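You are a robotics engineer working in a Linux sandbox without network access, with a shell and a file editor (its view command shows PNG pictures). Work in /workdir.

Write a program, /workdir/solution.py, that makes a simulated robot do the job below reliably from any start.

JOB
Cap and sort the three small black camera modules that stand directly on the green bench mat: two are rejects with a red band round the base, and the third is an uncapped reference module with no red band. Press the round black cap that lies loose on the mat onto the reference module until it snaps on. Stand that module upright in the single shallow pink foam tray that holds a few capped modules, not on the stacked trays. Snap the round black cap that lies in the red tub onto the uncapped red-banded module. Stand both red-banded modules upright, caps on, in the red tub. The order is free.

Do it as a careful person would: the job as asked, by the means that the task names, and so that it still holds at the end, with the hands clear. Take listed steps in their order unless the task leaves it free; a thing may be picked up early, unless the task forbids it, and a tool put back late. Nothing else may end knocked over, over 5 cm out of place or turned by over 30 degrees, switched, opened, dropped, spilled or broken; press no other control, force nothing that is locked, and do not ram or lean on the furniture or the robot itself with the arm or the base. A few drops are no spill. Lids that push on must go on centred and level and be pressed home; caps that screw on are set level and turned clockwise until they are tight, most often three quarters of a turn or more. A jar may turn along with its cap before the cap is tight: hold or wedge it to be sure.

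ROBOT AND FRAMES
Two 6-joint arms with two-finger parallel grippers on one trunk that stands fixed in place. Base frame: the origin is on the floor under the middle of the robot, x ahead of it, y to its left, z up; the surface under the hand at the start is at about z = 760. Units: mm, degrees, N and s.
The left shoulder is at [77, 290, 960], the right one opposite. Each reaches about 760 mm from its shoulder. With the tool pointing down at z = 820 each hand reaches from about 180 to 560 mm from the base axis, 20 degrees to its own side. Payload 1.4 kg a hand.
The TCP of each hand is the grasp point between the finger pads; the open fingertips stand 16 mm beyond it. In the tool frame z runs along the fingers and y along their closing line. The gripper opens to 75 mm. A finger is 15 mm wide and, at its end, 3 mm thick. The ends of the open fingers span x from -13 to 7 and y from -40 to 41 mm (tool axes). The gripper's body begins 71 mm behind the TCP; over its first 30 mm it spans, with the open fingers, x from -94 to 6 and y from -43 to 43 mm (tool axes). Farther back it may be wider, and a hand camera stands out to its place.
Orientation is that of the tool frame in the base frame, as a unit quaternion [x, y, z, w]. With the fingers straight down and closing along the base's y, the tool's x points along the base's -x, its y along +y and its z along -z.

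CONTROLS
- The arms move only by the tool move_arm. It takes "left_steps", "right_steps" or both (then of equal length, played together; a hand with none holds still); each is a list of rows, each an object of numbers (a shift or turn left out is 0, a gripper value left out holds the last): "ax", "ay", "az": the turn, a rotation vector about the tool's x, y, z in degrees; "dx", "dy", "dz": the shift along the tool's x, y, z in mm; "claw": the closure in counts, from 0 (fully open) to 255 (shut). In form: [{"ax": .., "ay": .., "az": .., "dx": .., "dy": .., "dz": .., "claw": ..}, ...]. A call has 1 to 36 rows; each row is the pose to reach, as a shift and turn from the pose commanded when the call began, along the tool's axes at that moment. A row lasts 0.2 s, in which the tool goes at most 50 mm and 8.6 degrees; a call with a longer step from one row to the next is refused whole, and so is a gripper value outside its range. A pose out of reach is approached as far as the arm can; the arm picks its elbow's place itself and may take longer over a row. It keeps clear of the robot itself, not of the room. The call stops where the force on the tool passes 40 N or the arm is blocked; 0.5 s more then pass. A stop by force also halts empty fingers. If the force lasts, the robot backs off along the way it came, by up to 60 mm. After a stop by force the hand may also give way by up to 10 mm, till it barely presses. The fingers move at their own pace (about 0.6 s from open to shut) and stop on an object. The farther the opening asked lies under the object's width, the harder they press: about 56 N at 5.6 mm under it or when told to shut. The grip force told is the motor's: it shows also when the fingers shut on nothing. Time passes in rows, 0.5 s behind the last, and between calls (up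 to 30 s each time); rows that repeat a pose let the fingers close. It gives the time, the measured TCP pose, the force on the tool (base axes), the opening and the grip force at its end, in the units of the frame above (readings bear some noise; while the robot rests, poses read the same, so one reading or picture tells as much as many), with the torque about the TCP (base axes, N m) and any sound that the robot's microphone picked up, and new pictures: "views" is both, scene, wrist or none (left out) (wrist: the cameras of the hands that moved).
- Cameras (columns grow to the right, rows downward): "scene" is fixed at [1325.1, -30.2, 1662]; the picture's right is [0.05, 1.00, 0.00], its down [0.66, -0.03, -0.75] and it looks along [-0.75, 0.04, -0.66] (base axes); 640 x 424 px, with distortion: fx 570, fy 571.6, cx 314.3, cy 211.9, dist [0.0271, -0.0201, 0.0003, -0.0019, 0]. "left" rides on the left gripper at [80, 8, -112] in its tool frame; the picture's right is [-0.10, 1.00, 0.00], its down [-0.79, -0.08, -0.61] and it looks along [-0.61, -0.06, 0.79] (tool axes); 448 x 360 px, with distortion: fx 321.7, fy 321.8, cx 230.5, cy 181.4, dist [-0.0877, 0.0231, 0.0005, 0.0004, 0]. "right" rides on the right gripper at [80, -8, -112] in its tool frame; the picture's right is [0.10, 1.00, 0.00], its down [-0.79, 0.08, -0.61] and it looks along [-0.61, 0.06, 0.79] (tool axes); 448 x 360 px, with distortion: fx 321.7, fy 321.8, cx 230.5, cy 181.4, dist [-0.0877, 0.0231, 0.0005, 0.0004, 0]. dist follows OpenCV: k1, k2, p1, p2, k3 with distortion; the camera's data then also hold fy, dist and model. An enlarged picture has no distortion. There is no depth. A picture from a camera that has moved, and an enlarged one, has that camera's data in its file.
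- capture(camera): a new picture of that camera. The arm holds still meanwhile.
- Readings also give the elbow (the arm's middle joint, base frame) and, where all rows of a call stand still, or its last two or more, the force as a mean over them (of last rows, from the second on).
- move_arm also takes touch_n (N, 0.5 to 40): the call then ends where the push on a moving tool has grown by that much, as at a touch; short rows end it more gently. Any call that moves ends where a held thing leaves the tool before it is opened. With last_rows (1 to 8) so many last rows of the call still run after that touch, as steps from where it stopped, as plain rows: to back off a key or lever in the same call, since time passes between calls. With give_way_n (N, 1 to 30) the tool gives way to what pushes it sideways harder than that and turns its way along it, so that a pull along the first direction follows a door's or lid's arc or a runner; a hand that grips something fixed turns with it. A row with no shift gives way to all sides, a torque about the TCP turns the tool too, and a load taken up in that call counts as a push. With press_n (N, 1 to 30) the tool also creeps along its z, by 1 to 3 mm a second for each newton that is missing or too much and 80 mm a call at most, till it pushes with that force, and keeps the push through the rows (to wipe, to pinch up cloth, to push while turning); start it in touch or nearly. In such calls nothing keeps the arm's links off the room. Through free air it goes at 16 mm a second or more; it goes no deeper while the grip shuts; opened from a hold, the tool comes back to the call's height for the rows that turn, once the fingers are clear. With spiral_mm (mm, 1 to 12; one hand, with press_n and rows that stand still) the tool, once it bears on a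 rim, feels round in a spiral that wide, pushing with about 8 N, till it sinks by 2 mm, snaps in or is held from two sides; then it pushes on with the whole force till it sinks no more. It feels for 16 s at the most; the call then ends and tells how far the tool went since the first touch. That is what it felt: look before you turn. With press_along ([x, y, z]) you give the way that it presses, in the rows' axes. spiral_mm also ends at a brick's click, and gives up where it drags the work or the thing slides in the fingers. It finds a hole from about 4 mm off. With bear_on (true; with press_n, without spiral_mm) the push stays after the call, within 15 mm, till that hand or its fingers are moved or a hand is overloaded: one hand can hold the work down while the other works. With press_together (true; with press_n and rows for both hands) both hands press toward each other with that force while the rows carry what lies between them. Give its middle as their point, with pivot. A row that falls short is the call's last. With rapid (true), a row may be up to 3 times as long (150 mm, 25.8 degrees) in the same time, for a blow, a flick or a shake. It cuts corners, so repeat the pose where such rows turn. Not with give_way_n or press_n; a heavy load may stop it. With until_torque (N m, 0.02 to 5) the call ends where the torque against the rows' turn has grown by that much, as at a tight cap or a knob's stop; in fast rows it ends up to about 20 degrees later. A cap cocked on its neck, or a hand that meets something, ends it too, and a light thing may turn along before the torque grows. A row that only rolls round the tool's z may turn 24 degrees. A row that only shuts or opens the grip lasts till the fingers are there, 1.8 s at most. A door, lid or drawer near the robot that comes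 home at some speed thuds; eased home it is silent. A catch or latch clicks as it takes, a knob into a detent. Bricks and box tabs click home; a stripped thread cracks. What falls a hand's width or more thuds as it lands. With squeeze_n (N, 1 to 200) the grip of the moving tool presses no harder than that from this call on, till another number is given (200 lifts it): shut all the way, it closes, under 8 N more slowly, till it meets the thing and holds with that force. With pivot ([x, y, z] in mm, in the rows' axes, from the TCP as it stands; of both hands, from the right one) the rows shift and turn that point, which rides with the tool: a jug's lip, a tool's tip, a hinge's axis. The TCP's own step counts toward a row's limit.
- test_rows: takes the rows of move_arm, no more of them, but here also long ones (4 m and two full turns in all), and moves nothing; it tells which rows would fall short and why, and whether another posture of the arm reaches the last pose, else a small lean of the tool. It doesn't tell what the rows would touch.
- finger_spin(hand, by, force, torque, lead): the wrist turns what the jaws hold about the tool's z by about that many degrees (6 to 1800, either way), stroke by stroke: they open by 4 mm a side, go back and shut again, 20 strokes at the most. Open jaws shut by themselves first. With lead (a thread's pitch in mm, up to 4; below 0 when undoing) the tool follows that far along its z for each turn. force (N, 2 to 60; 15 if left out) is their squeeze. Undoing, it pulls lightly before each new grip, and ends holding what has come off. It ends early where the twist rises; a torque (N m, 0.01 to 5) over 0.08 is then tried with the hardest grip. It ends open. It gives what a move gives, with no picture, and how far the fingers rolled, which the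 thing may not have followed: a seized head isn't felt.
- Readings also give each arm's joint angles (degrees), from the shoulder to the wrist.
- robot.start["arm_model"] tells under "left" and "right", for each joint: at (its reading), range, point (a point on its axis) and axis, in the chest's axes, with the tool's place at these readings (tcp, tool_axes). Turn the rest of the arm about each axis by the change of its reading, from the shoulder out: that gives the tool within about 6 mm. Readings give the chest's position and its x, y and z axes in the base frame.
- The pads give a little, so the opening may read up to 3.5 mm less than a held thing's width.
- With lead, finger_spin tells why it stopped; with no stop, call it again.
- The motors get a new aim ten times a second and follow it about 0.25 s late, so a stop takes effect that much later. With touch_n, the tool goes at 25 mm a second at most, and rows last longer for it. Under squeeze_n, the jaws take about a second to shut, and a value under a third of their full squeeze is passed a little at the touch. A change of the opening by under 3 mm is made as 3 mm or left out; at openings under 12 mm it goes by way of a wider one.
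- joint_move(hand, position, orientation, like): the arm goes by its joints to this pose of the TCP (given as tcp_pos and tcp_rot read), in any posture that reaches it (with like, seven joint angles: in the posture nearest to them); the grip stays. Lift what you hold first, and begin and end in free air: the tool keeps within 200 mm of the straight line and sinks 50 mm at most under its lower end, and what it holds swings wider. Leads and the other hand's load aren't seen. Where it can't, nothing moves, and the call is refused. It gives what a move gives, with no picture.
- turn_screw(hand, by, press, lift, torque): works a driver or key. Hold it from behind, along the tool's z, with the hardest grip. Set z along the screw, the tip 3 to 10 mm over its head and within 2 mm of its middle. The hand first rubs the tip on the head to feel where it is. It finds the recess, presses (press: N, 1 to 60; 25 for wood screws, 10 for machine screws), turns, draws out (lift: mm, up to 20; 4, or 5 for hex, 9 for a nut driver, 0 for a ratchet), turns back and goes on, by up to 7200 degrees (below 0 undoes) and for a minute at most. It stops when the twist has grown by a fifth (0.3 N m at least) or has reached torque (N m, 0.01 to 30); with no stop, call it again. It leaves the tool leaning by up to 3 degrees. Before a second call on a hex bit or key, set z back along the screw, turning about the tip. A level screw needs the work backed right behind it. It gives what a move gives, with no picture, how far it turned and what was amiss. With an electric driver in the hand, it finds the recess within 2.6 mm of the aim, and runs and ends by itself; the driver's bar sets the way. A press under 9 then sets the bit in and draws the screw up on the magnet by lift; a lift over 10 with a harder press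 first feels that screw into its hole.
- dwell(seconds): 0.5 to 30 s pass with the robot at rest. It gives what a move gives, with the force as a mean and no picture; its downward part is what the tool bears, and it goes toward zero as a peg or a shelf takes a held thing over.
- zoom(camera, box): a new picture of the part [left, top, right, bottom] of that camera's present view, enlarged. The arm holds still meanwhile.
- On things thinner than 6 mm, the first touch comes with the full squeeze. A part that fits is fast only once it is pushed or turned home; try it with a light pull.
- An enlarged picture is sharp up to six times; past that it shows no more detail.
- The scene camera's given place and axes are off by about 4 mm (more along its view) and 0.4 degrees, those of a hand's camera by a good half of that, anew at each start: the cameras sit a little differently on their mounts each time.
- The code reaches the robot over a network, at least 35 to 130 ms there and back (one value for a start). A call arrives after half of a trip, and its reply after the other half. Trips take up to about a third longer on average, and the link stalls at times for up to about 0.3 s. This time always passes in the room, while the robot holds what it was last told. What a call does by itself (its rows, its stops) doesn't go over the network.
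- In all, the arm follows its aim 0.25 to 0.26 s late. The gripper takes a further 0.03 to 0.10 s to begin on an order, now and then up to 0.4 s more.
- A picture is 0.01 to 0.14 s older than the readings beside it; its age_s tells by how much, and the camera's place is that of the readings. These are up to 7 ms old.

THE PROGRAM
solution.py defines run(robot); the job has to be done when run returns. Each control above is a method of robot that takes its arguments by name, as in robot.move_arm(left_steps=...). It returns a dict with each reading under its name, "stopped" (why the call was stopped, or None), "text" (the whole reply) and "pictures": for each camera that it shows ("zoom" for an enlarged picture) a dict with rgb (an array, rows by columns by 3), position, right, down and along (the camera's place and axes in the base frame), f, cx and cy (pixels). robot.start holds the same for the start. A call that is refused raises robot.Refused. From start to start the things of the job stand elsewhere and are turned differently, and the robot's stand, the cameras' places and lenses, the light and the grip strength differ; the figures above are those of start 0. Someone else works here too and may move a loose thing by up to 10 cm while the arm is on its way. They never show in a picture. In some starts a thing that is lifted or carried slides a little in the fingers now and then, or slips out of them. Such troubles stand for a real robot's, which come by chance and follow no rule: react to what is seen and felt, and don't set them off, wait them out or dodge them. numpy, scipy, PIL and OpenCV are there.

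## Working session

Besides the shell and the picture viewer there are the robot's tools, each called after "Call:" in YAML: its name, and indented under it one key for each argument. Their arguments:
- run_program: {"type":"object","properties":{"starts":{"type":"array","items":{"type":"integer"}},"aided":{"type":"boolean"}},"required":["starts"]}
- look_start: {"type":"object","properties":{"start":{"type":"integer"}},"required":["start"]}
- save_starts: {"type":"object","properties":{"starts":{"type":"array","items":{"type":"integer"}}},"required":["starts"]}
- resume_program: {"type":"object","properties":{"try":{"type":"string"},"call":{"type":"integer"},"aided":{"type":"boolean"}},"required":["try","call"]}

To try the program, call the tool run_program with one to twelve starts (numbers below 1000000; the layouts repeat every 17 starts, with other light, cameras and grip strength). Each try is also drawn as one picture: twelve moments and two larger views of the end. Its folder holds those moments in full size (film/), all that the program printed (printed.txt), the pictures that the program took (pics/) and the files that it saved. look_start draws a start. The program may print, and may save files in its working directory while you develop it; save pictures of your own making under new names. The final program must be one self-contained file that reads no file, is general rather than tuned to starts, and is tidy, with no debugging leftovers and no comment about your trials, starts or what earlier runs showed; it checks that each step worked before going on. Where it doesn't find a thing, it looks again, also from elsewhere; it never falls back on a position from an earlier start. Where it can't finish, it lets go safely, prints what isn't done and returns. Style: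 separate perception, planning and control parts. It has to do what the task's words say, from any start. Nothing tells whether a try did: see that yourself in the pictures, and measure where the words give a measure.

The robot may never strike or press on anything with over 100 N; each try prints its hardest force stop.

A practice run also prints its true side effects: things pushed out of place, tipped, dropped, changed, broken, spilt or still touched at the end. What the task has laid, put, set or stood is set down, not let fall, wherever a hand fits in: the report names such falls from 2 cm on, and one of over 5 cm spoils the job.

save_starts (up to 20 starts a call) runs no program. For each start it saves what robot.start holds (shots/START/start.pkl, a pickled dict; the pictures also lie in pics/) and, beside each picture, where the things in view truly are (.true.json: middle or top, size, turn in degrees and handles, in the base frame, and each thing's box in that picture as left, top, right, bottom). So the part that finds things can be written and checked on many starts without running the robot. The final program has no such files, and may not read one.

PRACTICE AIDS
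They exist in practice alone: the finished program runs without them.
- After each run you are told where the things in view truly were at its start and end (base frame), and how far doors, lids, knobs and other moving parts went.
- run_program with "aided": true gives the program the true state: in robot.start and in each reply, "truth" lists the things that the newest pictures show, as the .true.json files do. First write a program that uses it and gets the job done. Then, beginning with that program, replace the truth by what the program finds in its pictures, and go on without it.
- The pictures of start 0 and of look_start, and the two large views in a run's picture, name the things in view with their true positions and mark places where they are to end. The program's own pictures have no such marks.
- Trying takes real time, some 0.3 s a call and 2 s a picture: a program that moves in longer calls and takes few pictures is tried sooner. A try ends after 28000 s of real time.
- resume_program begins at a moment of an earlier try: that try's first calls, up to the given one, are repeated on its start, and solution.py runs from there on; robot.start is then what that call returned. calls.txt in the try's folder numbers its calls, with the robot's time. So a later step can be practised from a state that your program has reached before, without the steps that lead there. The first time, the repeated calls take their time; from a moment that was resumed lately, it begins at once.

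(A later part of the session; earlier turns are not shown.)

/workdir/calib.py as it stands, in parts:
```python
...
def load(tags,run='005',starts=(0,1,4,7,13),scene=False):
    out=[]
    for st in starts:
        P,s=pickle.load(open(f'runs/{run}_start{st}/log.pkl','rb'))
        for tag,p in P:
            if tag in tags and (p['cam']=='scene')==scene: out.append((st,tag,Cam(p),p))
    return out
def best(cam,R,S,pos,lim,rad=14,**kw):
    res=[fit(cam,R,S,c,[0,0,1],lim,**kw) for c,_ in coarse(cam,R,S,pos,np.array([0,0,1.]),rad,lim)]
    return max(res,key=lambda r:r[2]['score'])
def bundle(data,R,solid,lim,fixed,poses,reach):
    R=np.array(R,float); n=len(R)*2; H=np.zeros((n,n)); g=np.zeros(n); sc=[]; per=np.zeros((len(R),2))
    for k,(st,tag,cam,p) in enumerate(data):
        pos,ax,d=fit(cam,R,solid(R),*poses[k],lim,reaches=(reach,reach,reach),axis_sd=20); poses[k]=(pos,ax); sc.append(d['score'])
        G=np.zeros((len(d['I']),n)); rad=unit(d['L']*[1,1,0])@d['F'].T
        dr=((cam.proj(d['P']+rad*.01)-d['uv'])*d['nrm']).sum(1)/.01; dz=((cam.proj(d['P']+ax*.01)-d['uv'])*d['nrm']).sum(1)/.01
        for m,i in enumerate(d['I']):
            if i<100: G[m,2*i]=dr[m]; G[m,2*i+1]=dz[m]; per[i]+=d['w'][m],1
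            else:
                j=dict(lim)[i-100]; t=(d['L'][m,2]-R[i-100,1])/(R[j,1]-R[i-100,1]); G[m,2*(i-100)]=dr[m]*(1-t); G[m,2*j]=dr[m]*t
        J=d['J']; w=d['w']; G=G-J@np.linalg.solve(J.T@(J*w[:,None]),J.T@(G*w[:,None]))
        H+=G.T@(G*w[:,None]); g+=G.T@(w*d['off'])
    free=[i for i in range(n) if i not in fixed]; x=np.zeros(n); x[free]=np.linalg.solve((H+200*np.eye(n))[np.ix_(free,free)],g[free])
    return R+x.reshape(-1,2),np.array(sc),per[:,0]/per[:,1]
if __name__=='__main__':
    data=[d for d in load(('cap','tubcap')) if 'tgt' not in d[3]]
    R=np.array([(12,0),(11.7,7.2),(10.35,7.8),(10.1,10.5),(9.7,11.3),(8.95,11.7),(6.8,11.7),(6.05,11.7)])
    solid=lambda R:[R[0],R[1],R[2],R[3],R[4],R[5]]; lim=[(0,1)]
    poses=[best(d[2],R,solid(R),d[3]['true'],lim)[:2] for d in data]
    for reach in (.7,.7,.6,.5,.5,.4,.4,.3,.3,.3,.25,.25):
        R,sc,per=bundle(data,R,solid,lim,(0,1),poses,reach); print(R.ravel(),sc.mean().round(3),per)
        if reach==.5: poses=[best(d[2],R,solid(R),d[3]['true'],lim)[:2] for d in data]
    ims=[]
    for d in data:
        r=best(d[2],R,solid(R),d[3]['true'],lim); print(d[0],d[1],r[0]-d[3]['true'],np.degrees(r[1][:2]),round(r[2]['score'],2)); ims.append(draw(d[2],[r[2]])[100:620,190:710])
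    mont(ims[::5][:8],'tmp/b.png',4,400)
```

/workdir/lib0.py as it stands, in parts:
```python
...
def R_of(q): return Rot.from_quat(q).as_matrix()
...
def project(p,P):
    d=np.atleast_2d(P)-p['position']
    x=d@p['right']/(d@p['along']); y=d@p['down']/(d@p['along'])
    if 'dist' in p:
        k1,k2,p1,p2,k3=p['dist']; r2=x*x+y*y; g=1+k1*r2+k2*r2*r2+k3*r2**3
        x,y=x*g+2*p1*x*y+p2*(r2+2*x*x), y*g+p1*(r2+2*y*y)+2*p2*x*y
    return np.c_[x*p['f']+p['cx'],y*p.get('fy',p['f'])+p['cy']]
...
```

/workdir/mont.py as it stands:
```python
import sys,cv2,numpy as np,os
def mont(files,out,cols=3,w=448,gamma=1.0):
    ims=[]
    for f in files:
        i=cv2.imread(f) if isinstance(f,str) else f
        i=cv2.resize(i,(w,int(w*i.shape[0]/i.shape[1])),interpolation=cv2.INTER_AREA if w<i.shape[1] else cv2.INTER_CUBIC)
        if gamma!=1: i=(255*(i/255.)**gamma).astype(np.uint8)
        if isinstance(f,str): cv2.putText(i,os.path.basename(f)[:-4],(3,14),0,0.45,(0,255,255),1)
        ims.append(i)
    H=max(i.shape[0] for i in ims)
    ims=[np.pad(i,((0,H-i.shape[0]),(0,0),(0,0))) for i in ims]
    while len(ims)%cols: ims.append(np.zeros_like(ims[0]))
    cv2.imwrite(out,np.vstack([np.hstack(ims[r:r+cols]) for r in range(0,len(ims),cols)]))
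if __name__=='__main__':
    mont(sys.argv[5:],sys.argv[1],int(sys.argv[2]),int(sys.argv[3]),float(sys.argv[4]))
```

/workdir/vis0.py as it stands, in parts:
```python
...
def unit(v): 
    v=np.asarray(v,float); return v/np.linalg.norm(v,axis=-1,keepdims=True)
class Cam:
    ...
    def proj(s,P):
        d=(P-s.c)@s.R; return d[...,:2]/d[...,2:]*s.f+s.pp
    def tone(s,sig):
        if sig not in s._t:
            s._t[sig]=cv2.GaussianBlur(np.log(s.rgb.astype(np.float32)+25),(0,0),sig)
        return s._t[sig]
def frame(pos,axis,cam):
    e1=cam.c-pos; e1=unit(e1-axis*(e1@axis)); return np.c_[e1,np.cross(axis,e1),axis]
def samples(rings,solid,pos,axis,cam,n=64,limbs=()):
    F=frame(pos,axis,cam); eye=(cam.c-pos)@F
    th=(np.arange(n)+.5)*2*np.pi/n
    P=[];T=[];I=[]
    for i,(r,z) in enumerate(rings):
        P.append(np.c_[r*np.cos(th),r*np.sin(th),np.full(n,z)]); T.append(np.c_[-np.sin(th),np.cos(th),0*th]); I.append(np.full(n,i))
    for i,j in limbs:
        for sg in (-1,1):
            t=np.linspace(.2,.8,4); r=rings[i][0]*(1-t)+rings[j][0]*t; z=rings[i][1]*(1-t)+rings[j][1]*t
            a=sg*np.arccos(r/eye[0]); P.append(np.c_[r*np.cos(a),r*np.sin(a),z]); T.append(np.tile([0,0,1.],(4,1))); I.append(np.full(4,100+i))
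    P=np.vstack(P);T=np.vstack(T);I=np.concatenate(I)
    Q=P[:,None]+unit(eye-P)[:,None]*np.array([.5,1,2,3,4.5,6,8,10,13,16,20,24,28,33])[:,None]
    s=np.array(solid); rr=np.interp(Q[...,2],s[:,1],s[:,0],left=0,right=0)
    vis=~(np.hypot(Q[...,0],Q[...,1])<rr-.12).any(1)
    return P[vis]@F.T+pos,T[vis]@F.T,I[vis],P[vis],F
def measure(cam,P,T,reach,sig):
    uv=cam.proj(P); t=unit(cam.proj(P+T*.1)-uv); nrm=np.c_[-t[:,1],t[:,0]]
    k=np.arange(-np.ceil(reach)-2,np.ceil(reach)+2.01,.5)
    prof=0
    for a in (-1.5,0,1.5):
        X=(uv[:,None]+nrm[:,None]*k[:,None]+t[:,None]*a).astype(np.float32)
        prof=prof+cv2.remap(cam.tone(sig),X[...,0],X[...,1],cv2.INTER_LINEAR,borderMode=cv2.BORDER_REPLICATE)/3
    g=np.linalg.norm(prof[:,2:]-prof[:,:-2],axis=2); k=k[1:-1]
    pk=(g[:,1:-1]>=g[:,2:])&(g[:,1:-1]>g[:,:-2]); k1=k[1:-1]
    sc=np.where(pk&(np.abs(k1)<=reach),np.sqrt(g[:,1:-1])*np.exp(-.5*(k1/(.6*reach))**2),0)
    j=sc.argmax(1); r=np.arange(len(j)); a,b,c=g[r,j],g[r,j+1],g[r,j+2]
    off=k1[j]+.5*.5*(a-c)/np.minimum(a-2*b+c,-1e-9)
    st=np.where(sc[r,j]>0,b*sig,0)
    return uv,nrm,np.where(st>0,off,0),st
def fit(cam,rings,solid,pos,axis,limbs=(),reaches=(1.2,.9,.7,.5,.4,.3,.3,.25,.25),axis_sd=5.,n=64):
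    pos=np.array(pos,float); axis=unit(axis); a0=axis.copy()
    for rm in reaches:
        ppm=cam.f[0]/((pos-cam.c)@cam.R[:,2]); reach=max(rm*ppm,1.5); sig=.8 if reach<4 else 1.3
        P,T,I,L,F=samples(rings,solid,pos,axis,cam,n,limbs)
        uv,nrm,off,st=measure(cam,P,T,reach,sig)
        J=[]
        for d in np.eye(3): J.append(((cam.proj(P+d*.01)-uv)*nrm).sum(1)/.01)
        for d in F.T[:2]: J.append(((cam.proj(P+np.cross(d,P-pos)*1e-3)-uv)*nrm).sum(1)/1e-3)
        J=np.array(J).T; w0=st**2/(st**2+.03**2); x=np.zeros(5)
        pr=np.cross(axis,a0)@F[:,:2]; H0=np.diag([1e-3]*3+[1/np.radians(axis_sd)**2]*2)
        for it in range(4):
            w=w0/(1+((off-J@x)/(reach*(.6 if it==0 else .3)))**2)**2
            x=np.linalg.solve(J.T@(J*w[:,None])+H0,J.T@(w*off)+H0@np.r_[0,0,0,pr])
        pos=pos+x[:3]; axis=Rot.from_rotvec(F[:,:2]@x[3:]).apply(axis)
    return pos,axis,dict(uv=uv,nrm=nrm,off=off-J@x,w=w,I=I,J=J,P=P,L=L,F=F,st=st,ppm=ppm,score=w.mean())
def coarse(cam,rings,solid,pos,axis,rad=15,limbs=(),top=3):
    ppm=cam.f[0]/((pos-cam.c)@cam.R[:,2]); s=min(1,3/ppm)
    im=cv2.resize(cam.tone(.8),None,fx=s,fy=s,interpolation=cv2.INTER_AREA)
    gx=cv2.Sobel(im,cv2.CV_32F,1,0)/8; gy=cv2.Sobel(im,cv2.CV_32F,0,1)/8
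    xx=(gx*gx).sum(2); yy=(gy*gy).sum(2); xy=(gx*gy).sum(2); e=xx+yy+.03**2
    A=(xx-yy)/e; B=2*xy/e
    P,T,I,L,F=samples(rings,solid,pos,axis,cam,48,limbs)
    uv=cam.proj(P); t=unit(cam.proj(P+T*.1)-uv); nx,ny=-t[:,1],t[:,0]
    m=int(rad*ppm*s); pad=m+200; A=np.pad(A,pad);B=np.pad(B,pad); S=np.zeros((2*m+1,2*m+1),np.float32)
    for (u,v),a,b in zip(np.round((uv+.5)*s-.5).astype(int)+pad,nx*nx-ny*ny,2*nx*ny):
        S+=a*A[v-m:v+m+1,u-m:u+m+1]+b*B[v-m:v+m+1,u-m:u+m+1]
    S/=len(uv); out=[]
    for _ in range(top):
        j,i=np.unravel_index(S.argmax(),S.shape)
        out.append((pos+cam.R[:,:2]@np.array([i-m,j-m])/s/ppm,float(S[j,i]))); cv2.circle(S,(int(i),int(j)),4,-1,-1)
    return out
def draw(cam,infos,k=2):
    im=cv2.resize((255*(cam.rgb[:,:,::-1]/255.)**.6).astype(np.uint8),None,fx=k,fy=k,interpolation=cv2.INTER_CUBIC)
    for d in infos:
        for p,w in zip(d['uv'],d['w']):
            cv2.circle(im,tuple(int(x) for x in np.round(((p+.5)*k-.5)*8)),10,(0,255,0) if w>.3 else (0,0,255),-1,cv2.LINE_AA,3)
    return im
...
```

View /workdir/tmp/b.png

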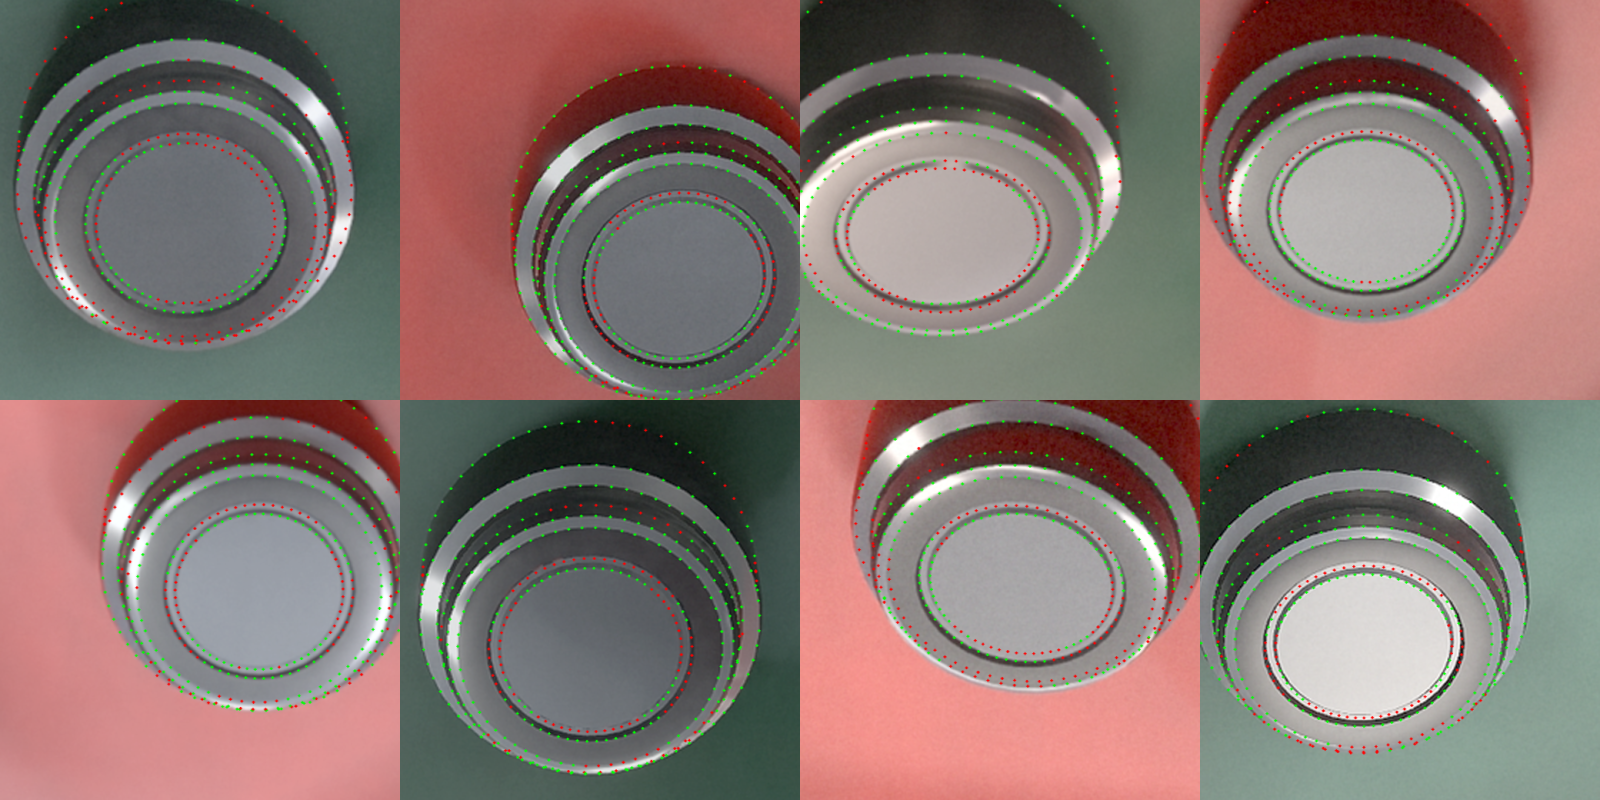

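```bash
cd /workdir; python3 - <<'E'
import re
s=open('vis0.py').read()
s=s.replace("np.log(s.rgb.astype(np.float32)+25)","s.rgb.astype(np.float32)+25")
s=s.replace("for i,(r,z) in enumerate(rings):","for i,(r,z) in enumerate(np.array(rings)[:,:2]):")
s=s.replace("def measure(cam,P,T,reach,sig):","def measure(cam,P,T,reach,sig,pol):")
s=s.replace("""    g=np.linalg.norm(prof[:,2:]-prof[:,:-2],axis=2); k=k[1:-1]
""","""    d=(prof[:,2:]-prof[:,:-2])/prof.mean((1,2))[:,None,None]
    g=np.linalg.norm(d,axis=2); k=k[1:-1]
    g=g*np.where(d.sum(2)*pol[:,None]<0,.1,1)
""")
s=s.replace("uv,nrm,off,st=measure(cam,P,T,reach,sig)","uv,nrm,off,st=measure(cam,P,T,reach,sig,polar(rings,I,L))")
s=s.replace("def fit(","""def polar(rings,I,L):
    R=np.array(rings)
    if R.shape[1]<3: return np.zeros(len(I))
    return np.where((I<100)&(L[:,0]>.35*np.hypot(L[:,0],L[:,1])),-R[np.minimum(I,len(R)-1),2],0)
def fit(""")
s=s.replace("im=cv2.resize(cam.tone(.8)","im=cv2.resize(np.log(cam.tone(.8))")
open('vis0.py','w').write(s)
s=open('calib.py').read()
a=s.index('def best'); b=s.index('def bundle')
s=s[:a]+'''def best(cam,R,S,pos,lim,rad=14,zc=9,**kw):
    up=np.array([0,0,1.]); res=[]
    for c,_ in coarse(cam,R,S,pos,up,rad,lim,top=3):
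        F=frame(c,up,cam)
        for t in (-.06,0,.06):
            a=unit(up+t*F[:,0]); res.append(fit(cam,R,S,c+zc*(up-a),a,lim,reaches=(.9,.7,.5,.4),n=36,axis_sd=10))
    r=max(res,key=lambda r:r[2]['score']); F=r[2]['F']; res=[]
    for t,u,dd in ((0,0,0),(.035,0,0),(-.035,0,0),(0,.03,0),(0,-.03,0),(0,0,3),(0,0,-3)):
        a=unit(r[1]+t*F[:,0]+u*F[:,1]); res.append(fit(cam,R,S,r[0]+zc*(r[1]-a)+dd*unit(cam.c-r[0]),a,lim,reaches=(.5,.4,.35,.3,.3),axis_sd=10))
    return max(res,key=lambda r:r[2]['score'])
'''+s[b:]
s=s.replace("return R+x.reshape(-1,2),","R[:,:2]+=x.reshape(-1,2)\n    return R,").replace("H+200*","H+20*")
a=s.index("if __name__")
s=s[:a]+'''if __name__=='__main__':
    data=[d for d in load(('cap','tubcap')) if 'tgt' not in d[3]]
    R=np.array([(12,0,0),(11.82,7.1,1),(10.62,7.68,-1),(10.26,10.04,0),(9.8,10.71,1),(9.07,10.94,0),(6.95,11.1,0),(6.55,11,0),(6.2,11.1,0)])
    solid=lambda R:R[:6,:2]; lim=[(0,1)]
    for rep in range(3):
        poses=[best(d[2],R,solid(R),d[3]['true'],lim)[:2] for d in data]
        for reach in (.35,.3,.3,.25,.25,.25,.25):
            R,sc,per=bundle(data,R,solid,lim,(0,1),poses,reach)
        print(R[:,:2].ravel(),sc.mean().round(3),per)
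    ims=[]
    for d in data:
        r=best(d[2],R,solid(R),d[3]['true'],lim); print(d[0],d[1],r[0]-d[3]['true'],np.degrees(r[1][:2]),round(r[2]['score'],2))
        u,v=(d[2].proj(r[0]+[0,0,7])*2).astype(int); im=np.pad(draw(d[2],[r[2]]),((300,300),(300,300),(0,0))); ims.append(im[v+20:v+580,u+20:u+580])
    mont(ims[::7][:6],'tmp/b.png',3,500)
'''
open('calib.py','w').write(s)
E
time python3 calib.py
```

```text
[12.    0.   11.75  6.8  10.57  7.34 10.2   9.69  9.74 10.37  9.02 10.58  7.   10.71  6.56 10.64  6.16 10.66] 0.585 [0.53 0.75 0.82 0.58 0.71 0.69 0.49 0.36 0.46]
[12.    0.   11.75  6.76 10.56  7.3  10.2   9.65  9.73 10.33  9.02 10.54  7.04 10.59  6.56 10.59  6.16 10.61] 0.576 [0.5  0.72 0.78 0.57 0.69 0.66 0.55 0.36 0.45]
[12.    0.   11.75  6.77 10.56  7.3  10.2   9.66  9.74 10.33  9.02 10.54  7.07 10.56  6.57 10.59  6.16 10.62] 0.601 [0.53 0.75 0.81 0.59 0.71 0.69 0.64 0.36 0.45]
0 cap [-1.3   0.05  3.77] [-2.15  0.55] 0.29
0 cap [-3.16  0.4   8.97] [1.46 0.14] 0.67
0 cap [-5.04  0.6   5.59] [1.6  1.15] 0.67
0 cap [-3.78  2.89  7.1 ] [1.77 0.27] 0.66
0 tubcap [-0.98  5.64  4.48] [-2.52  0.14] 0.67
0 tubcap [-3.88  4.24  5.62] [-2.58  0.12] 0.7
0 tubcap [-1.22  7.18  8.37] [-2.18 -1.89] 0.64
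0 tubcap [2.44 6.93 6.39] [-2.97 -0.51] 0.69
1 cap [-5.87 -0.52  8.25] [ 1.16 -0.13] 0.61
1 cap [-4.32 -1.88  7.86] [ 0.75 -0.19] 0.43
1 cap [-6.94 -0.51  5.22] [ 0.74 -0.17] 0.64
1 cap [-6.12  0.84  6.44] [ 0.91 -0.29] 0.61
1 tubcap [-1.81 -1.77  2.94] [-1.67  1.13] 0.3
1 tubcap [-0.77  0.23  2.37] [-2.4  -2.28] 0.31
1 tubcap [-7.32 -3.18  4.58] [2.06 0.53] 0.68
1 tubcap [-6.92 -0.74  7.59] [2.24 0.5 ] 0.68
4 cap [-1.74 -5.71  3.68] [-1.14  0.97] 0.66
4 cap [-1.08 -5.39  4.29] [-1.21  1.03] 0.67
4 cap [-1.93 -6.95  6.42] [-1.26  1.73] 0.68
4 cap [-1.6  -5.29  5.08] [-0.86  1.14] 0.69
4 tubcap [-4.78  2.54  2.54] [ 1.25 -0.1 ] 0.59
4 tubcap [-6.33  0.42  2.67] [1.34 0.1 ] 0.59
4 tubcap [-3.65  3.11  1.09] [ 1.23 -1.01] 0.62
4 tubcap [-2.02  3.41  1.75] [ 0.85 -0.52] 0.62
7 cap [ 1.15 -1.32  5.5 ] [-0.83  1.02] 0.68
7 cap [-0.57 -1.3   5.88] [-0.83  0.97] 0.68
7 cap [ 0.65 -2.2   7.3 ] [-1.31  0.88] 0.68
7 cap [ 2.25 -3.47  6.14] [-1.08  0.89] 0.66
7 tubcap [-6.09 -1.38  6.96] [ 2.08 -1.62] 0.67
7 tubcap [-6.87 -2.57  6.58] [ 2.37 -1.53] 0.67
7 tubcap [-6.99 -0.41  2.66] [ 2.15 -3.02] 0.68
7 tubcap [-5.13  0.35  4.9 ] [ 1.55 -2.21] 0.68
13 cap [-3.89 -1.6   3.66] [2.12 0.95] 0.68
13 cap [-2.48 -0.54  4.09] [1.91 1.26] 0.68
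13 cap [-3.31 -1.29  2.33] [1.32 0.28] 0.7
13 cap [-3.54 -1.68  2.69] [1.68 0.53] 0.68
13 tubcap [3.96 3.07 7.34] [-4.46 -1.06] 0.68
13 tubcap [5.14 6.02 8.5 ] [-4.4  -1.54] 0.65
13 tubcap [ 3.73  1.06 16.32] [-5.26 -0.12] 0.52
13 tubcap [ 2.47  2.81 11.72] [-4.51 -0.58] 0.72
real	0m35.208s
user	0m35.019s
sys	0m0.397s
```

```bash
cd /workdir; python3 - <<'E'
s=open('vis0.py').read()
s=s.replace("axis_sd=5.,n=64):","axis_sd=5.,n=64,only=None):")
s=s.replace("        uv,nrm,off,st=measure(","        if only is not None:\n            m=np.isin(I,only); P,T,I,L=P[m],T[m],I[m],L[m]\n        uv,nrm,off,st=measure(")
open('vis0.py','w').write(s)
s=open('calib.py').read()
a=s.index('def best'); b=s.index('def bundle')
s=s[:a]+'''def best(cam,R,S,pos,lim,rad=14,zc=7,core=(1,2),**kw):
    up=np.array([0,0,1.]); res=[]
    for c,_ in coarse(cam,R,S,pos,up,rad,lim,top=3):
        p,a,d=fit(cam,R,S,c,up,lim,reaches=(1.5,1.2,.8,.5),n=48,axis_sd=.3,only=core); F=d['F']
        for t in (-.08,-.04,0,.04,.08):
            a=unit(up+t*F[:,0]); res.append(fit(cam,R,S,p+zc*(up-a),a,lim,reaches=(.6,.5,.4,.3),n=36,axis_sd=10))
    r=max(res,key=lambda r:r[2]['score']); F=r[2]['F']; res=[]
    for t,u,dd in ((0,0,0),(.035,0,0),(-.035,0,0),(0,.03,0),(0,-.03,0),(0,0,3),(0,0,-3)):
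        a=unit(r[1]+t*F[:,0]+u*F[:,1]); res.append(fit(cam,R,S,r[0]+zc*(r[1]-a)+dd*unit(cam.c-r[0]),a,lim,reaches=(.5,.4,.35,.3,.3),axis_sd=10))
    return max(res,key=lambda r:r[2]['score'])
'''+s[b:]
a=s.index("if __name__")
s=s[:a]+'''CAPR=np.array([(12,0,0),(11.75,6.77,1),(10.56,7.3,-1),(10.2,9.66,0),(9.74,10.33,1),(9.02,10.54,0),(7.07,10.56,0),(6.16,10.62,0)])*[1.02,1.02,1]
if __name__=='__main__':
  if sys.argv[1]=='cap':
    data=[d for d in load(('cap','tubcap')) if 'tgt' not in d[3]]
    R=CAPR; solid=lambda R:R[:6,:2]; lim=[(0,1)]; kw={}; reps=0
  else:
    data=load(('ref','ng'))
    R=np.array([(12.5,0,0),(12.5,7.4,0),(12.15,7.5,-1),(11.3,8.4,-1),(11.1,10,1),(10.6,10.7,0)])
    solid=lambda R:[R[0,:2],R[1,:2],R[3,:2],R[4,:2],R[5,:2],(10,R[5,1]+.6),(10,20)]; lim=[(0,1)]; kw=dict(core=(0,1,2,100),zc=5); reps=3
  if 1:
    for rep in range(reps):
        poses=[best(d[2],R,solid(R),d[3]['true'],lim,**kw)[:2] for d in data]
        for reach in (.5,.4,.35,.3,.3,.25,.25,.25,.25):
            R,sc,per=bundle(data,R,solid,lim,(0,1),poses,reach)
        print(R[:,:2].ravel(),sc.mean().round(3),per)
    ims=[]; sc=[]
    for d in data:
        r=best(d[2],R,solid(R),d[3]['true'],lim,**kw); sc.append(r[2]['score'])
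        if reps: print(d[0],d[1],r[0]-d[3]['true'],np.degrees(r[1][:2]),round(r[2]['score'],2))
        u,v=(d[2].proj(r[0]+[0,0,7])*2).astype(int); im=np.pad(draw(d[2],[r[2]]),((300,300),(300,300),(0,0))); ims.append(im[v+20:v+580,u+20:u+580])
    print(np.array(sc))
    mont(ims[::5][:6],'tmp/b.png',3,500)
'''
open('calib.py','w').write(s)
E
python3 calib.py cap; python3 calib.py mod
```

```text
[0.67 0.7  0.72 0.68 0.71 0.74 0.68 0.71 0.63 0.64 0.68 0.62 0.67 0.66 0.72 0.69 0.7  0.7  0.73 0.71 0.63 0.63 0.65 0.63 0.71 0.7  0.73 0.68 0.71 0.72 0.72 0.7  0.71 0.71 0.76 0.7  0.74 0.69 0.57
 0.74]
[12.5   0.   12.55  6.85 12.26  6.9  11.19  7.59 11.18  9.38 10.78  9.84] 0.56 [0.49 0.63 0.65 0.42 0.52 0.62]
[12.5   0.   12.54  6.84 12.26  6.88 11.16  7.51 11.17  9.35 10.78  9.81] 0.581 [0.52 0.65 0.67 0.46 0.52 0.65]
[12.5   0.   12.54  6.84 12.26  6.88 11.16  7.51 11.17  9.35 10.78  9.81] 0.581 [0.52 0.64 0.66 0.46 0.53 0.65]
0 ref [-2.99  3.26  9.89] [ 1.39 -0.02] 0.67
0 ref [-2.99  1.32 10.04] [1.56 0.18] 0.64
0 ref [-5.33  2.02  6.65] [2.01 0.59] 0.68
0 ref [-2.91  4.08  8.45] [1.86 0.17] 0.66
0 ng [-3.89  9.77  5.56] [-2.99 -0.68] 0.73
0 ng [-6.28  7.1   6.93] [-2.87 -0.82] 0.76
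0 ng [-3.66 10.38  9.82] [-2.11 -2.65] 0.75
0 ng [ 0.14 11.2   7.18] [-3.22 -1.47] 0.73
1 ref [-4.87  0.93  9.47] [ 0.93 -0.31] 0.63
1 ref [-4.8  -1.32  9.45] [ 1.28 -0.14] 0.61
1 ref [-6.69  0.74  6.75] [ 0.8 -0.1] 0.66
1 ref [-5.48  2.02  8.  ] [ 0.94 -0.06] 0.6
1 ng [-0.89 -5.49  7.57] [0.03 3.14] 0.43
1 ng [ 0.6  -5.68  9.61] [-1.53  0.8 ] 0.44
1 ng [ 2.28 -5.58  0.14] [-0.1   2.18] 0.37
1 ng [-3.44 -6.14  8.52] [1.65 1.05] 0.69
4 ref [-10.95   2.8    5.11] [-0.43  2.2 ] 0.64
4 ref [-9.4  -7.78 -2.99] [-0.77  0.79] 0.12
4 ref [13.43 -0.78  8.81] [ 2.78 -0.55] 0.03
4 ref [  4.88 -10.22   8.19] [ 1.47 -6.32] 0.07
4 ng [-6.94  0.21  3.65] [1.05 0.09] 0.62
4 ng [-6.43 -2.77  4.1 ] [0.6  0.19] 0.62
4 ng [-5.39  0.54  2.25] [ 1.27 -0.53] 0.69
4 ng [-4.06  2.12  2.42] [ 0.97 -0.22] 0.67
7 ref [ 0.58 -4.51  6.65] [-0.54  1.72] 0.64
7 ref [-1.05 -3.85  6.82] [-0.69  1.62] 0.69
7 ref [-0.47 -5.53  8.88] [-1.11  1.62] 0.7
7 ref [ 0.44 -6.9   7.66] [-0.59  1.73] 0.71
7 ng [-6.51 -6.14  8.59] [ 2.56 -0.79] 0.66
7 ng [-5.65 -8.31  7.59] [ 2.59 -0.84] 0.68
7 ng [-5.17 -6.78  1.4 ] [ 2.99 -0.25] 0.45
7 ng [-5.59 -5.61  6.17] [ 2.46 -1.57] 0.78
13 ref [-3.68 -0.22  4.63] [2.05 0.62] 0.69
13 ref [-2.93  0.11  4.96] [2.18 0.86] 0.62
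13 ref [-3.37 -0.22  3.24] [1.36 0.2 ] 0.74
13 ref [-4.39 -0.96  3.54] [1.92 0.64] 0.73
13 ng [ 0.63 13.02  7.57] [-4.04 -3.16] 0.75
13 ng [-1.59 10.52  9.06] [2.53 5.91] 0.27
13 ng [-0.9   8.53  8.02] [-4.05 -2.02] 0.21
13 ng [-0.08 11.44 11.46] [-4.33 -2.35] 0.74
[0.67 0.64 0.68 0.66 0.73 0.76 0.75 0.73 0.63 0.61 0.66 0.6  0.43 0.44 0.37 0.69 0.64 0.12 0.03 0.07 0.62 0.62 0.69 0.67 0.64 0.69 0.7  0.71 0.66 0.68 0.45 0.78 0.69 0.62 0.74 0.73 0.75 0.27 0.21
 0.74]
```

View /workdir/tmp/b.png

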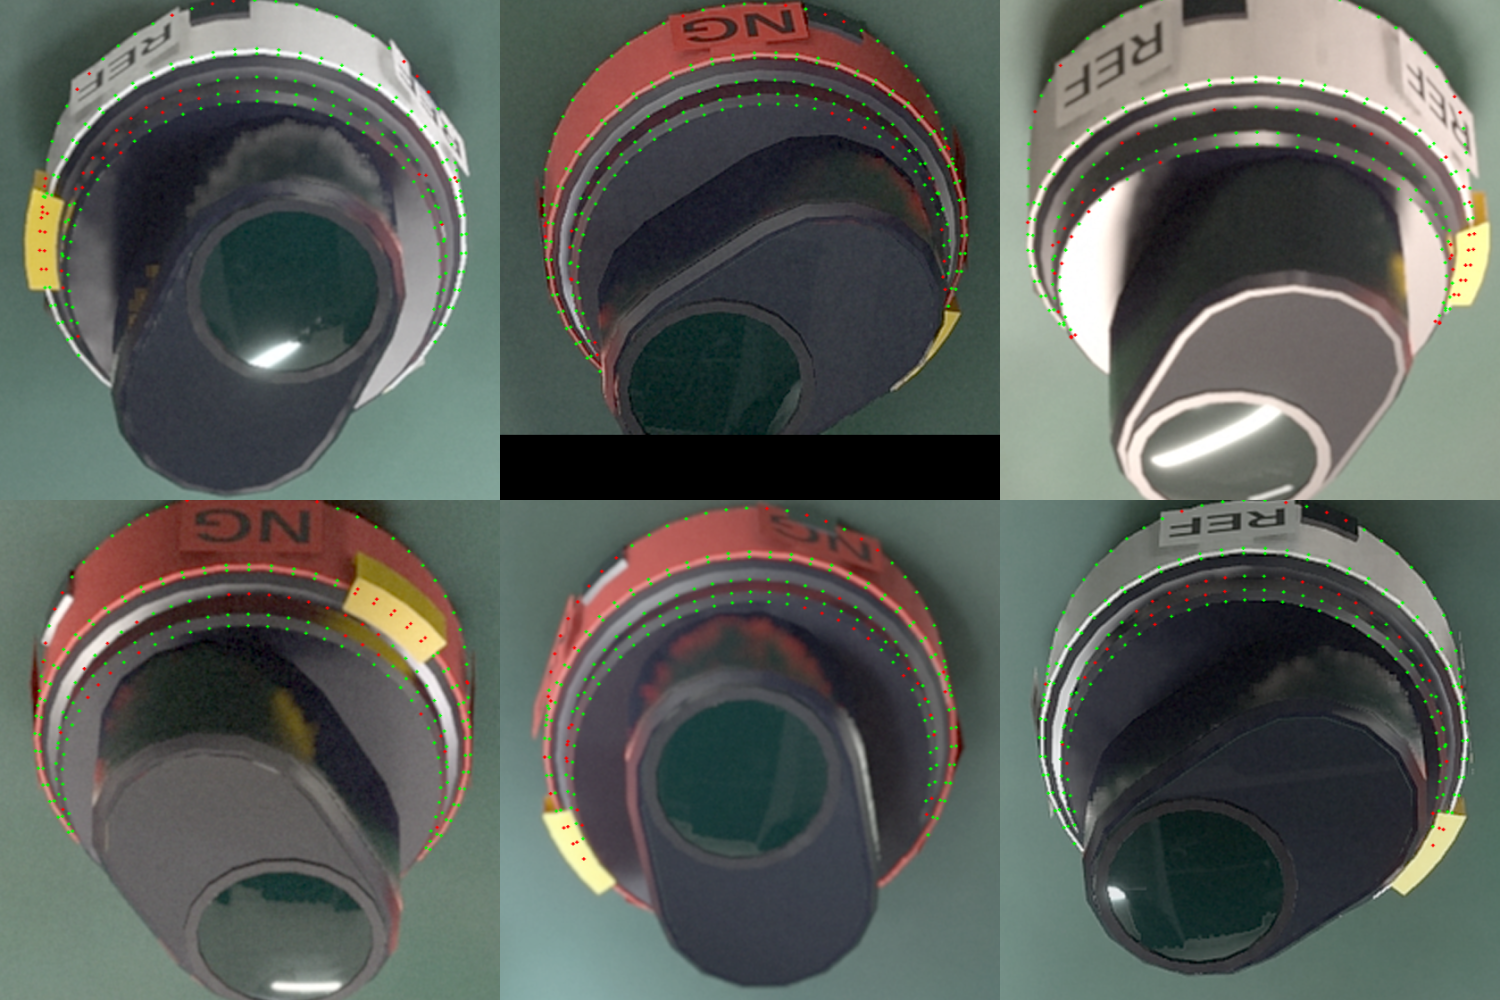

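```bash
cd /workdir; python3 - <<'E'
exec(open('/workdir/lib0.py').read())
from mont import mont
ims=[]
for side in('left','right'):
  for st in (0,3,5,9):
    s=pickle.load(open(f'shots/{st}/start.pkl','rb')); p=s[side]
    R=R_of(s[side+'_tcp_rot']); t=np.array(s[side+'_tcp_pos'])
    if st<4: print(side,(p['position']-t)@R,p['right']@R,p['along']@R,p['f'],p['cx'],p['cy'],p['dist'])
    k=5;im=cv2.resize(p['rgb'][:,:,::-1],None,fx=k,fy=k,interpolation=cv2.INTER_CUBIC); im=(255*(im/255.)**.6).astype(np.uint8)
    for y in(-37.5,37.5):
        for x,z,c in((0,16,(0,0,255)),(7,16,(0,255,255)),(-13,16,(255,255,0)),(0,0,(255,0,255))):
            u,v=(project(p,t+R@[x,y,z])[0]+.5)*k; cv2.circle(im,(int(u),int(v)),3,c,-1)
    a=project(p,t+R@[0,-37.5,8])[0]*k; b=project(p,t+R@[0,37.5,8])[0]*k
    ims.append(np.vstack([im[int(q[1])-150:int(q[1])+150,int(q[0])-150:int(q[0])+150] for q in(a,b)]))
mont(ims[:3]+ims[4:6],'tmp/b.png',5,300)
E
```

```text
Traceback (most recent call last):
  File "<stdin>", line 6, in <module>
KeyError: 'left'
```

View /workdir/tmp/b.png

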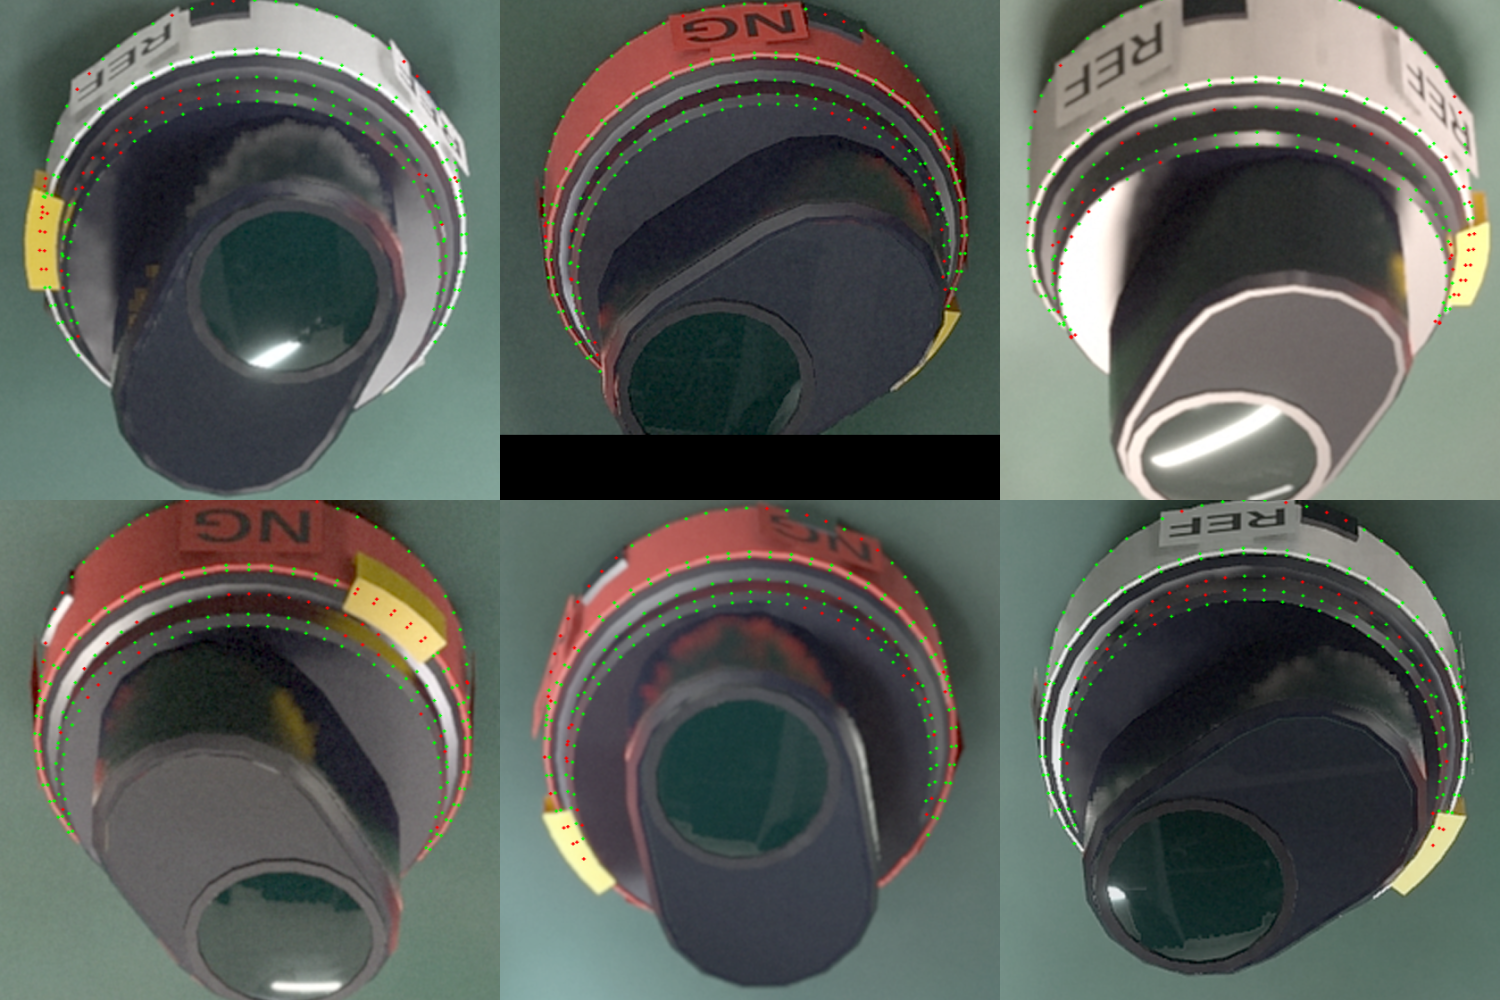

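```bash
cd /workdir; python3 - <<'E'
exec(open('/workdir/lib0.py').read())
from mont import mont
np.set_printoptions(suppress=True,precision=3,linewidth=200)
ims=[]
for side in('left','right'):
  for st in (0,3,5):
    s=pickle.load(open(f'shots/{st}/start.pkl','rb')); p=s['pictures'][side]
    R=R_of(s[side+'_tcp_rot']); t=np.array(s[side+'_tcp_pos'])
    print(side,(p['position']-t)@R,p['right']@R,p['along']@R,p['f'],p['cx'],p['cy'],p['dist'])
    k=5;im=cv2.resize(p['rgb'][:,:,::-1],None,fx=k,fy=k,interpolation=cv2.INTER_CUBIC); im=(255*(im/255.)**.6).astype(np.uint8)
    for y in(-37.5,37.5):
        for x,z,c in((0,16,(0,0,255)),(7,16,(0,255,255)),(-13,16,(255,255,0)),(0,0,(255,0,255))):
            u,v=(project(p,t+R@[x,y,z])[0]+.5)*k; cv2.circle(im,(int(u),int(v)),3,c,-1)
    a=project(p,t+R@[0,-37.5,8])[0]*k; b=project(p,t+R@[0,37.5,8])[0]*k
    ims.append(np.vstack([im[int(q[1])-120:int(q[1])+160,int(q[0])-110:int(q[0])+110] for q in(a,b)]))
mont(ims,'tmp/b.png',6,220)
E
```

```text
left [  79.279    8.654 -111.797] [-0.096  0.995  0.   ] [-0.61  -0.059  0.79 ] 321.7 230.5 181.4 [-0.088  0.023  0.001  0.     0.   ]
left [  78.606    8.423 -112.016] [-0.097  0.995 -0.   ] [-0.61  -0.059  0.79 ] 321.7 230.5 181.4 [-0.088  0.023  0.001  0.     0.   ]
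left [  80.115    7.144 -111.961] [-0.095  0.995  0.004] [-0.61  -0.061  0.79 ] 321.7 230.5 181.4 [-0.088  0.023  0.001  0.     0.   ]
right [  79.31    -7.46  -112.641] [0.098 0.995 0.001] [-0.608  0.059  0.791] 321.7 230.5 181.4 [-0.088  0.023  0.001  0.     0.   ]
right [  79.383   -8.359 -112.47 ] [0.099 0.995 0.001] [-0.61  0.06  0.79] 321.7 230.5 181.4 [-0.088  0.023  0.001  0.     0.   ]
right [  79.708   -7.331 -112.555] [0.099 0.995 0.003] [-0.611  0.058  0.79 ] 321.7 230.5 181.4 [-0.088  0.023  0.001  0.     0.   ]
```

View /workdir/tmp/b.png

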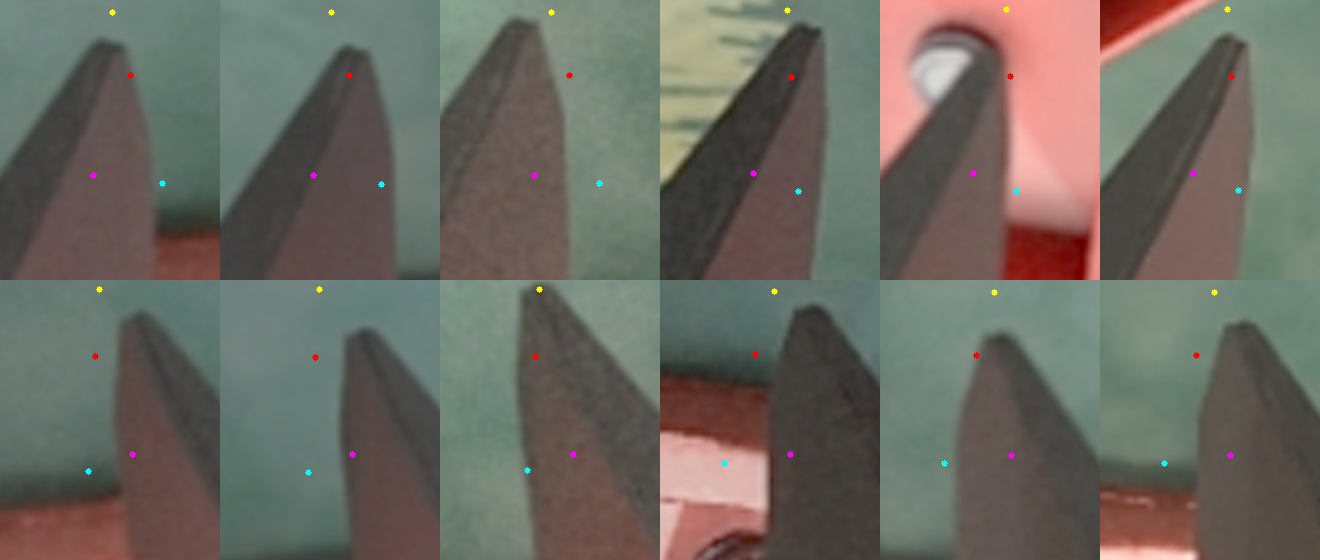

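```bash
cd /workdir; cat > calib_f.py <<'E'
exec(open('/workdir/lib0.py').read())
from vis0 import *
from mont import mont
np.set_printoptions(suppress=True,precision=2,linewidth=200)
class Cam2(Cam):
    def proj(s,P): return project(s.p,P)
O=np.array([(12,6,-10),(3.5,2.5,16),(3.5,0,16),(-6,0,16),(-18,0,-2.)])
def pts(O,w):
    P=[];T=[];W=[];S=[]
    for sg in(-1,1):
        for i,n in enumerate((12,4,5,10)):
            for t in (np.arange(n)+.75)/(n+.5):
                P.append((O[i]*(1-t)+O[i+1]*t+[0,w/2,0])*[1,sg,1]); T.append(unit((O[i+1]-O[i])*[1,sg,1])); x=np.zeros(len(O)); x[i]=1-t; x[i+1]=t; W.append(x); S.append(sg)
    return map(np.array,(P,T,W,S))
def ffit(cam,t,R,O,d,reaches,w=75):
    P,T,W,S=pts(O,w); T=T@R.T
    for reach in reaches:
        X=t+(P+d)@R.T; uv,nrm,off,st=measure(cam,X,T,reach,.7,np.zeros(len(P)))
        J=np.array([((cam.proj(X+e*.01)-uv)*nrm).sum(1)/.01 for e in R.T]).T; x=np.zeros(3); w0=st**2/(st**2+.02**2)
        for it in range(4):
            ww=w0/(1+((off-J@x)/(reach*(.6 if it==0 else .3)))**2)**2; x=np.linalg.solve(J.T@(J*ww[:,None])+.05*np.eye(3),J.T@(ww*off))
        d=d+x
    return d,dict(uv=uv,w=ww,off=off-J@x,J=J,W=W,S=S,score=ww.mean())
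data=[]
for side in('left','right'):
  for st in range(17):
    s=pickle.load(open(f'shots/{st}/start.pkl','rb')); data.append((Cam2(s['pictures'][side]),np.array(s[side+'_tcp_pos']),R_of(s[side+'_tcp_rot'])))
for rep in range(12):
    H=np.zeros((15,15)); g=np.zeros(15); ds=[]; sc=[]; ims=[]
    for cam,t,R in data:
        d,i=max((ffit(cam,t,R,O,np.array([a,b,0.]),(5,4,3,2.5,2)) for a in(-2,2) for b in(-2,2)),key=lambda r:r[1]['score'])
        ds.append(d); sc.append(i['score']); J=i['J']; w=i['w']
        G=(i['W'][:,:,None]*(J*np.c_[np.ones(len(w)),i['S'],np.ones(len(w))])[:,None,:]).reshape(len(w),-1)
        G=G-J@np.linalg.solve(J.T@(J*w[:,None]),J.T@(G*w[:,None])); H+=G.T@(G*w[:,None]); g+=G.T@(w*i['off'])
        if rep==11: ims.append(draw(cam,[i],4)[480:900,450:1450])
    free=[0,1,2,3,4,5,6,8,9,11,12,14]; x=np.zeros(15); x[free]=np.linalg.solve((H+5*np.eye(15))[np.ix_(free,free)],g[free])
    O=O+x.reshape(-1,3); m=np.median(ds,0); O=O+m*[1,0,1]
    if rep%4==3: print(O.ravel(),np.mean(sc),m,np.std(ds,0))
print(np.array(sc)); print(np.array(ds).T)
mont(ims[::9],'tmp/b.png',2,700)
E
python3 calib_f.py
```

```text
[ 10.96   5.97  -9.87   2.69   2.55  16.24   2.4    0.    16.03  -5.79   0.    15.61 -19.87   0.    -1.14] 0.45751160536761115 [ 0.49 -0.39 -0.  ] [2.   1.7  2.12]
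[ 11.73   5.91  -9.26   3.65   2.42  16.99   3.29   0.    16.31  -5.27   0.    16.1  -19.47   0.    -0.28] 0.46476832715699323 [ 0.49 -0.39  0.16] [1.93 1.7  2.24]
[ 12.27   5.89  -9.09   4.56   2.27  17.35   4.52   0.    15.98  -5.67   0.    16.09 -19.45   0.     0.25] 0.5497065282528331 [-0.3  -0.81  0.02] [1.99 1.7  2.07]
[0.58 0.48 0.57 0.53 0.62 0.48 0.63 0.61 0.63 0.55 0.37 0.59 0.6  0.61 0.62 0.63 0.59 0.69 0.4  0.43 0.5  0.57 0.6  0.61 0.58 0.28 0.51 0.6  0.57 0.51 0.62 0.49 0.59 0.45]
[[ 0.31  2.23  3.6  -2.71 -0.03  1.   -4.35 -1.43  0.95  0.93  0.36 -3.92 -0.96 -2.05 -1.67  1.4   3.28 -0.5  -3.88 -1.77 -2.67  0.3  -1.25  0.47 -0.1  -2.41 -3.02  1.94 -0.99 -0.05 -1.24  2.07
   1.77 -0.56]
 [ 1.34 -2.57 -0.89  2.49 -1.02 -1.51 -1.66  2.71 -1.01 -0.43  1.67  2.   -0.92 -1.53 -3.07 -3.14 -0.84  2.95 -1.41  0.21 -0.05  3.11  1.84 -0.97 -1.08 -1.47 -0.35  0.78 -1.55  0.21 -0.77 -2.58
   0.57  1.01]
 [-2.81 -2.24 -2.75 -0.26  1.88  0.26  4.46  0.39  1.56  1.67  2.51  2.97 -0.27  2.2  -1.5  -2.55 -2.48  1.54  4.02 -0.02 -0.32  3.37  0.06 -1.81 -1.3   1.94 -0.5   0.63 -0.6   1.3  -2.23 -3.15
   0.12 -2.3 ]]
```

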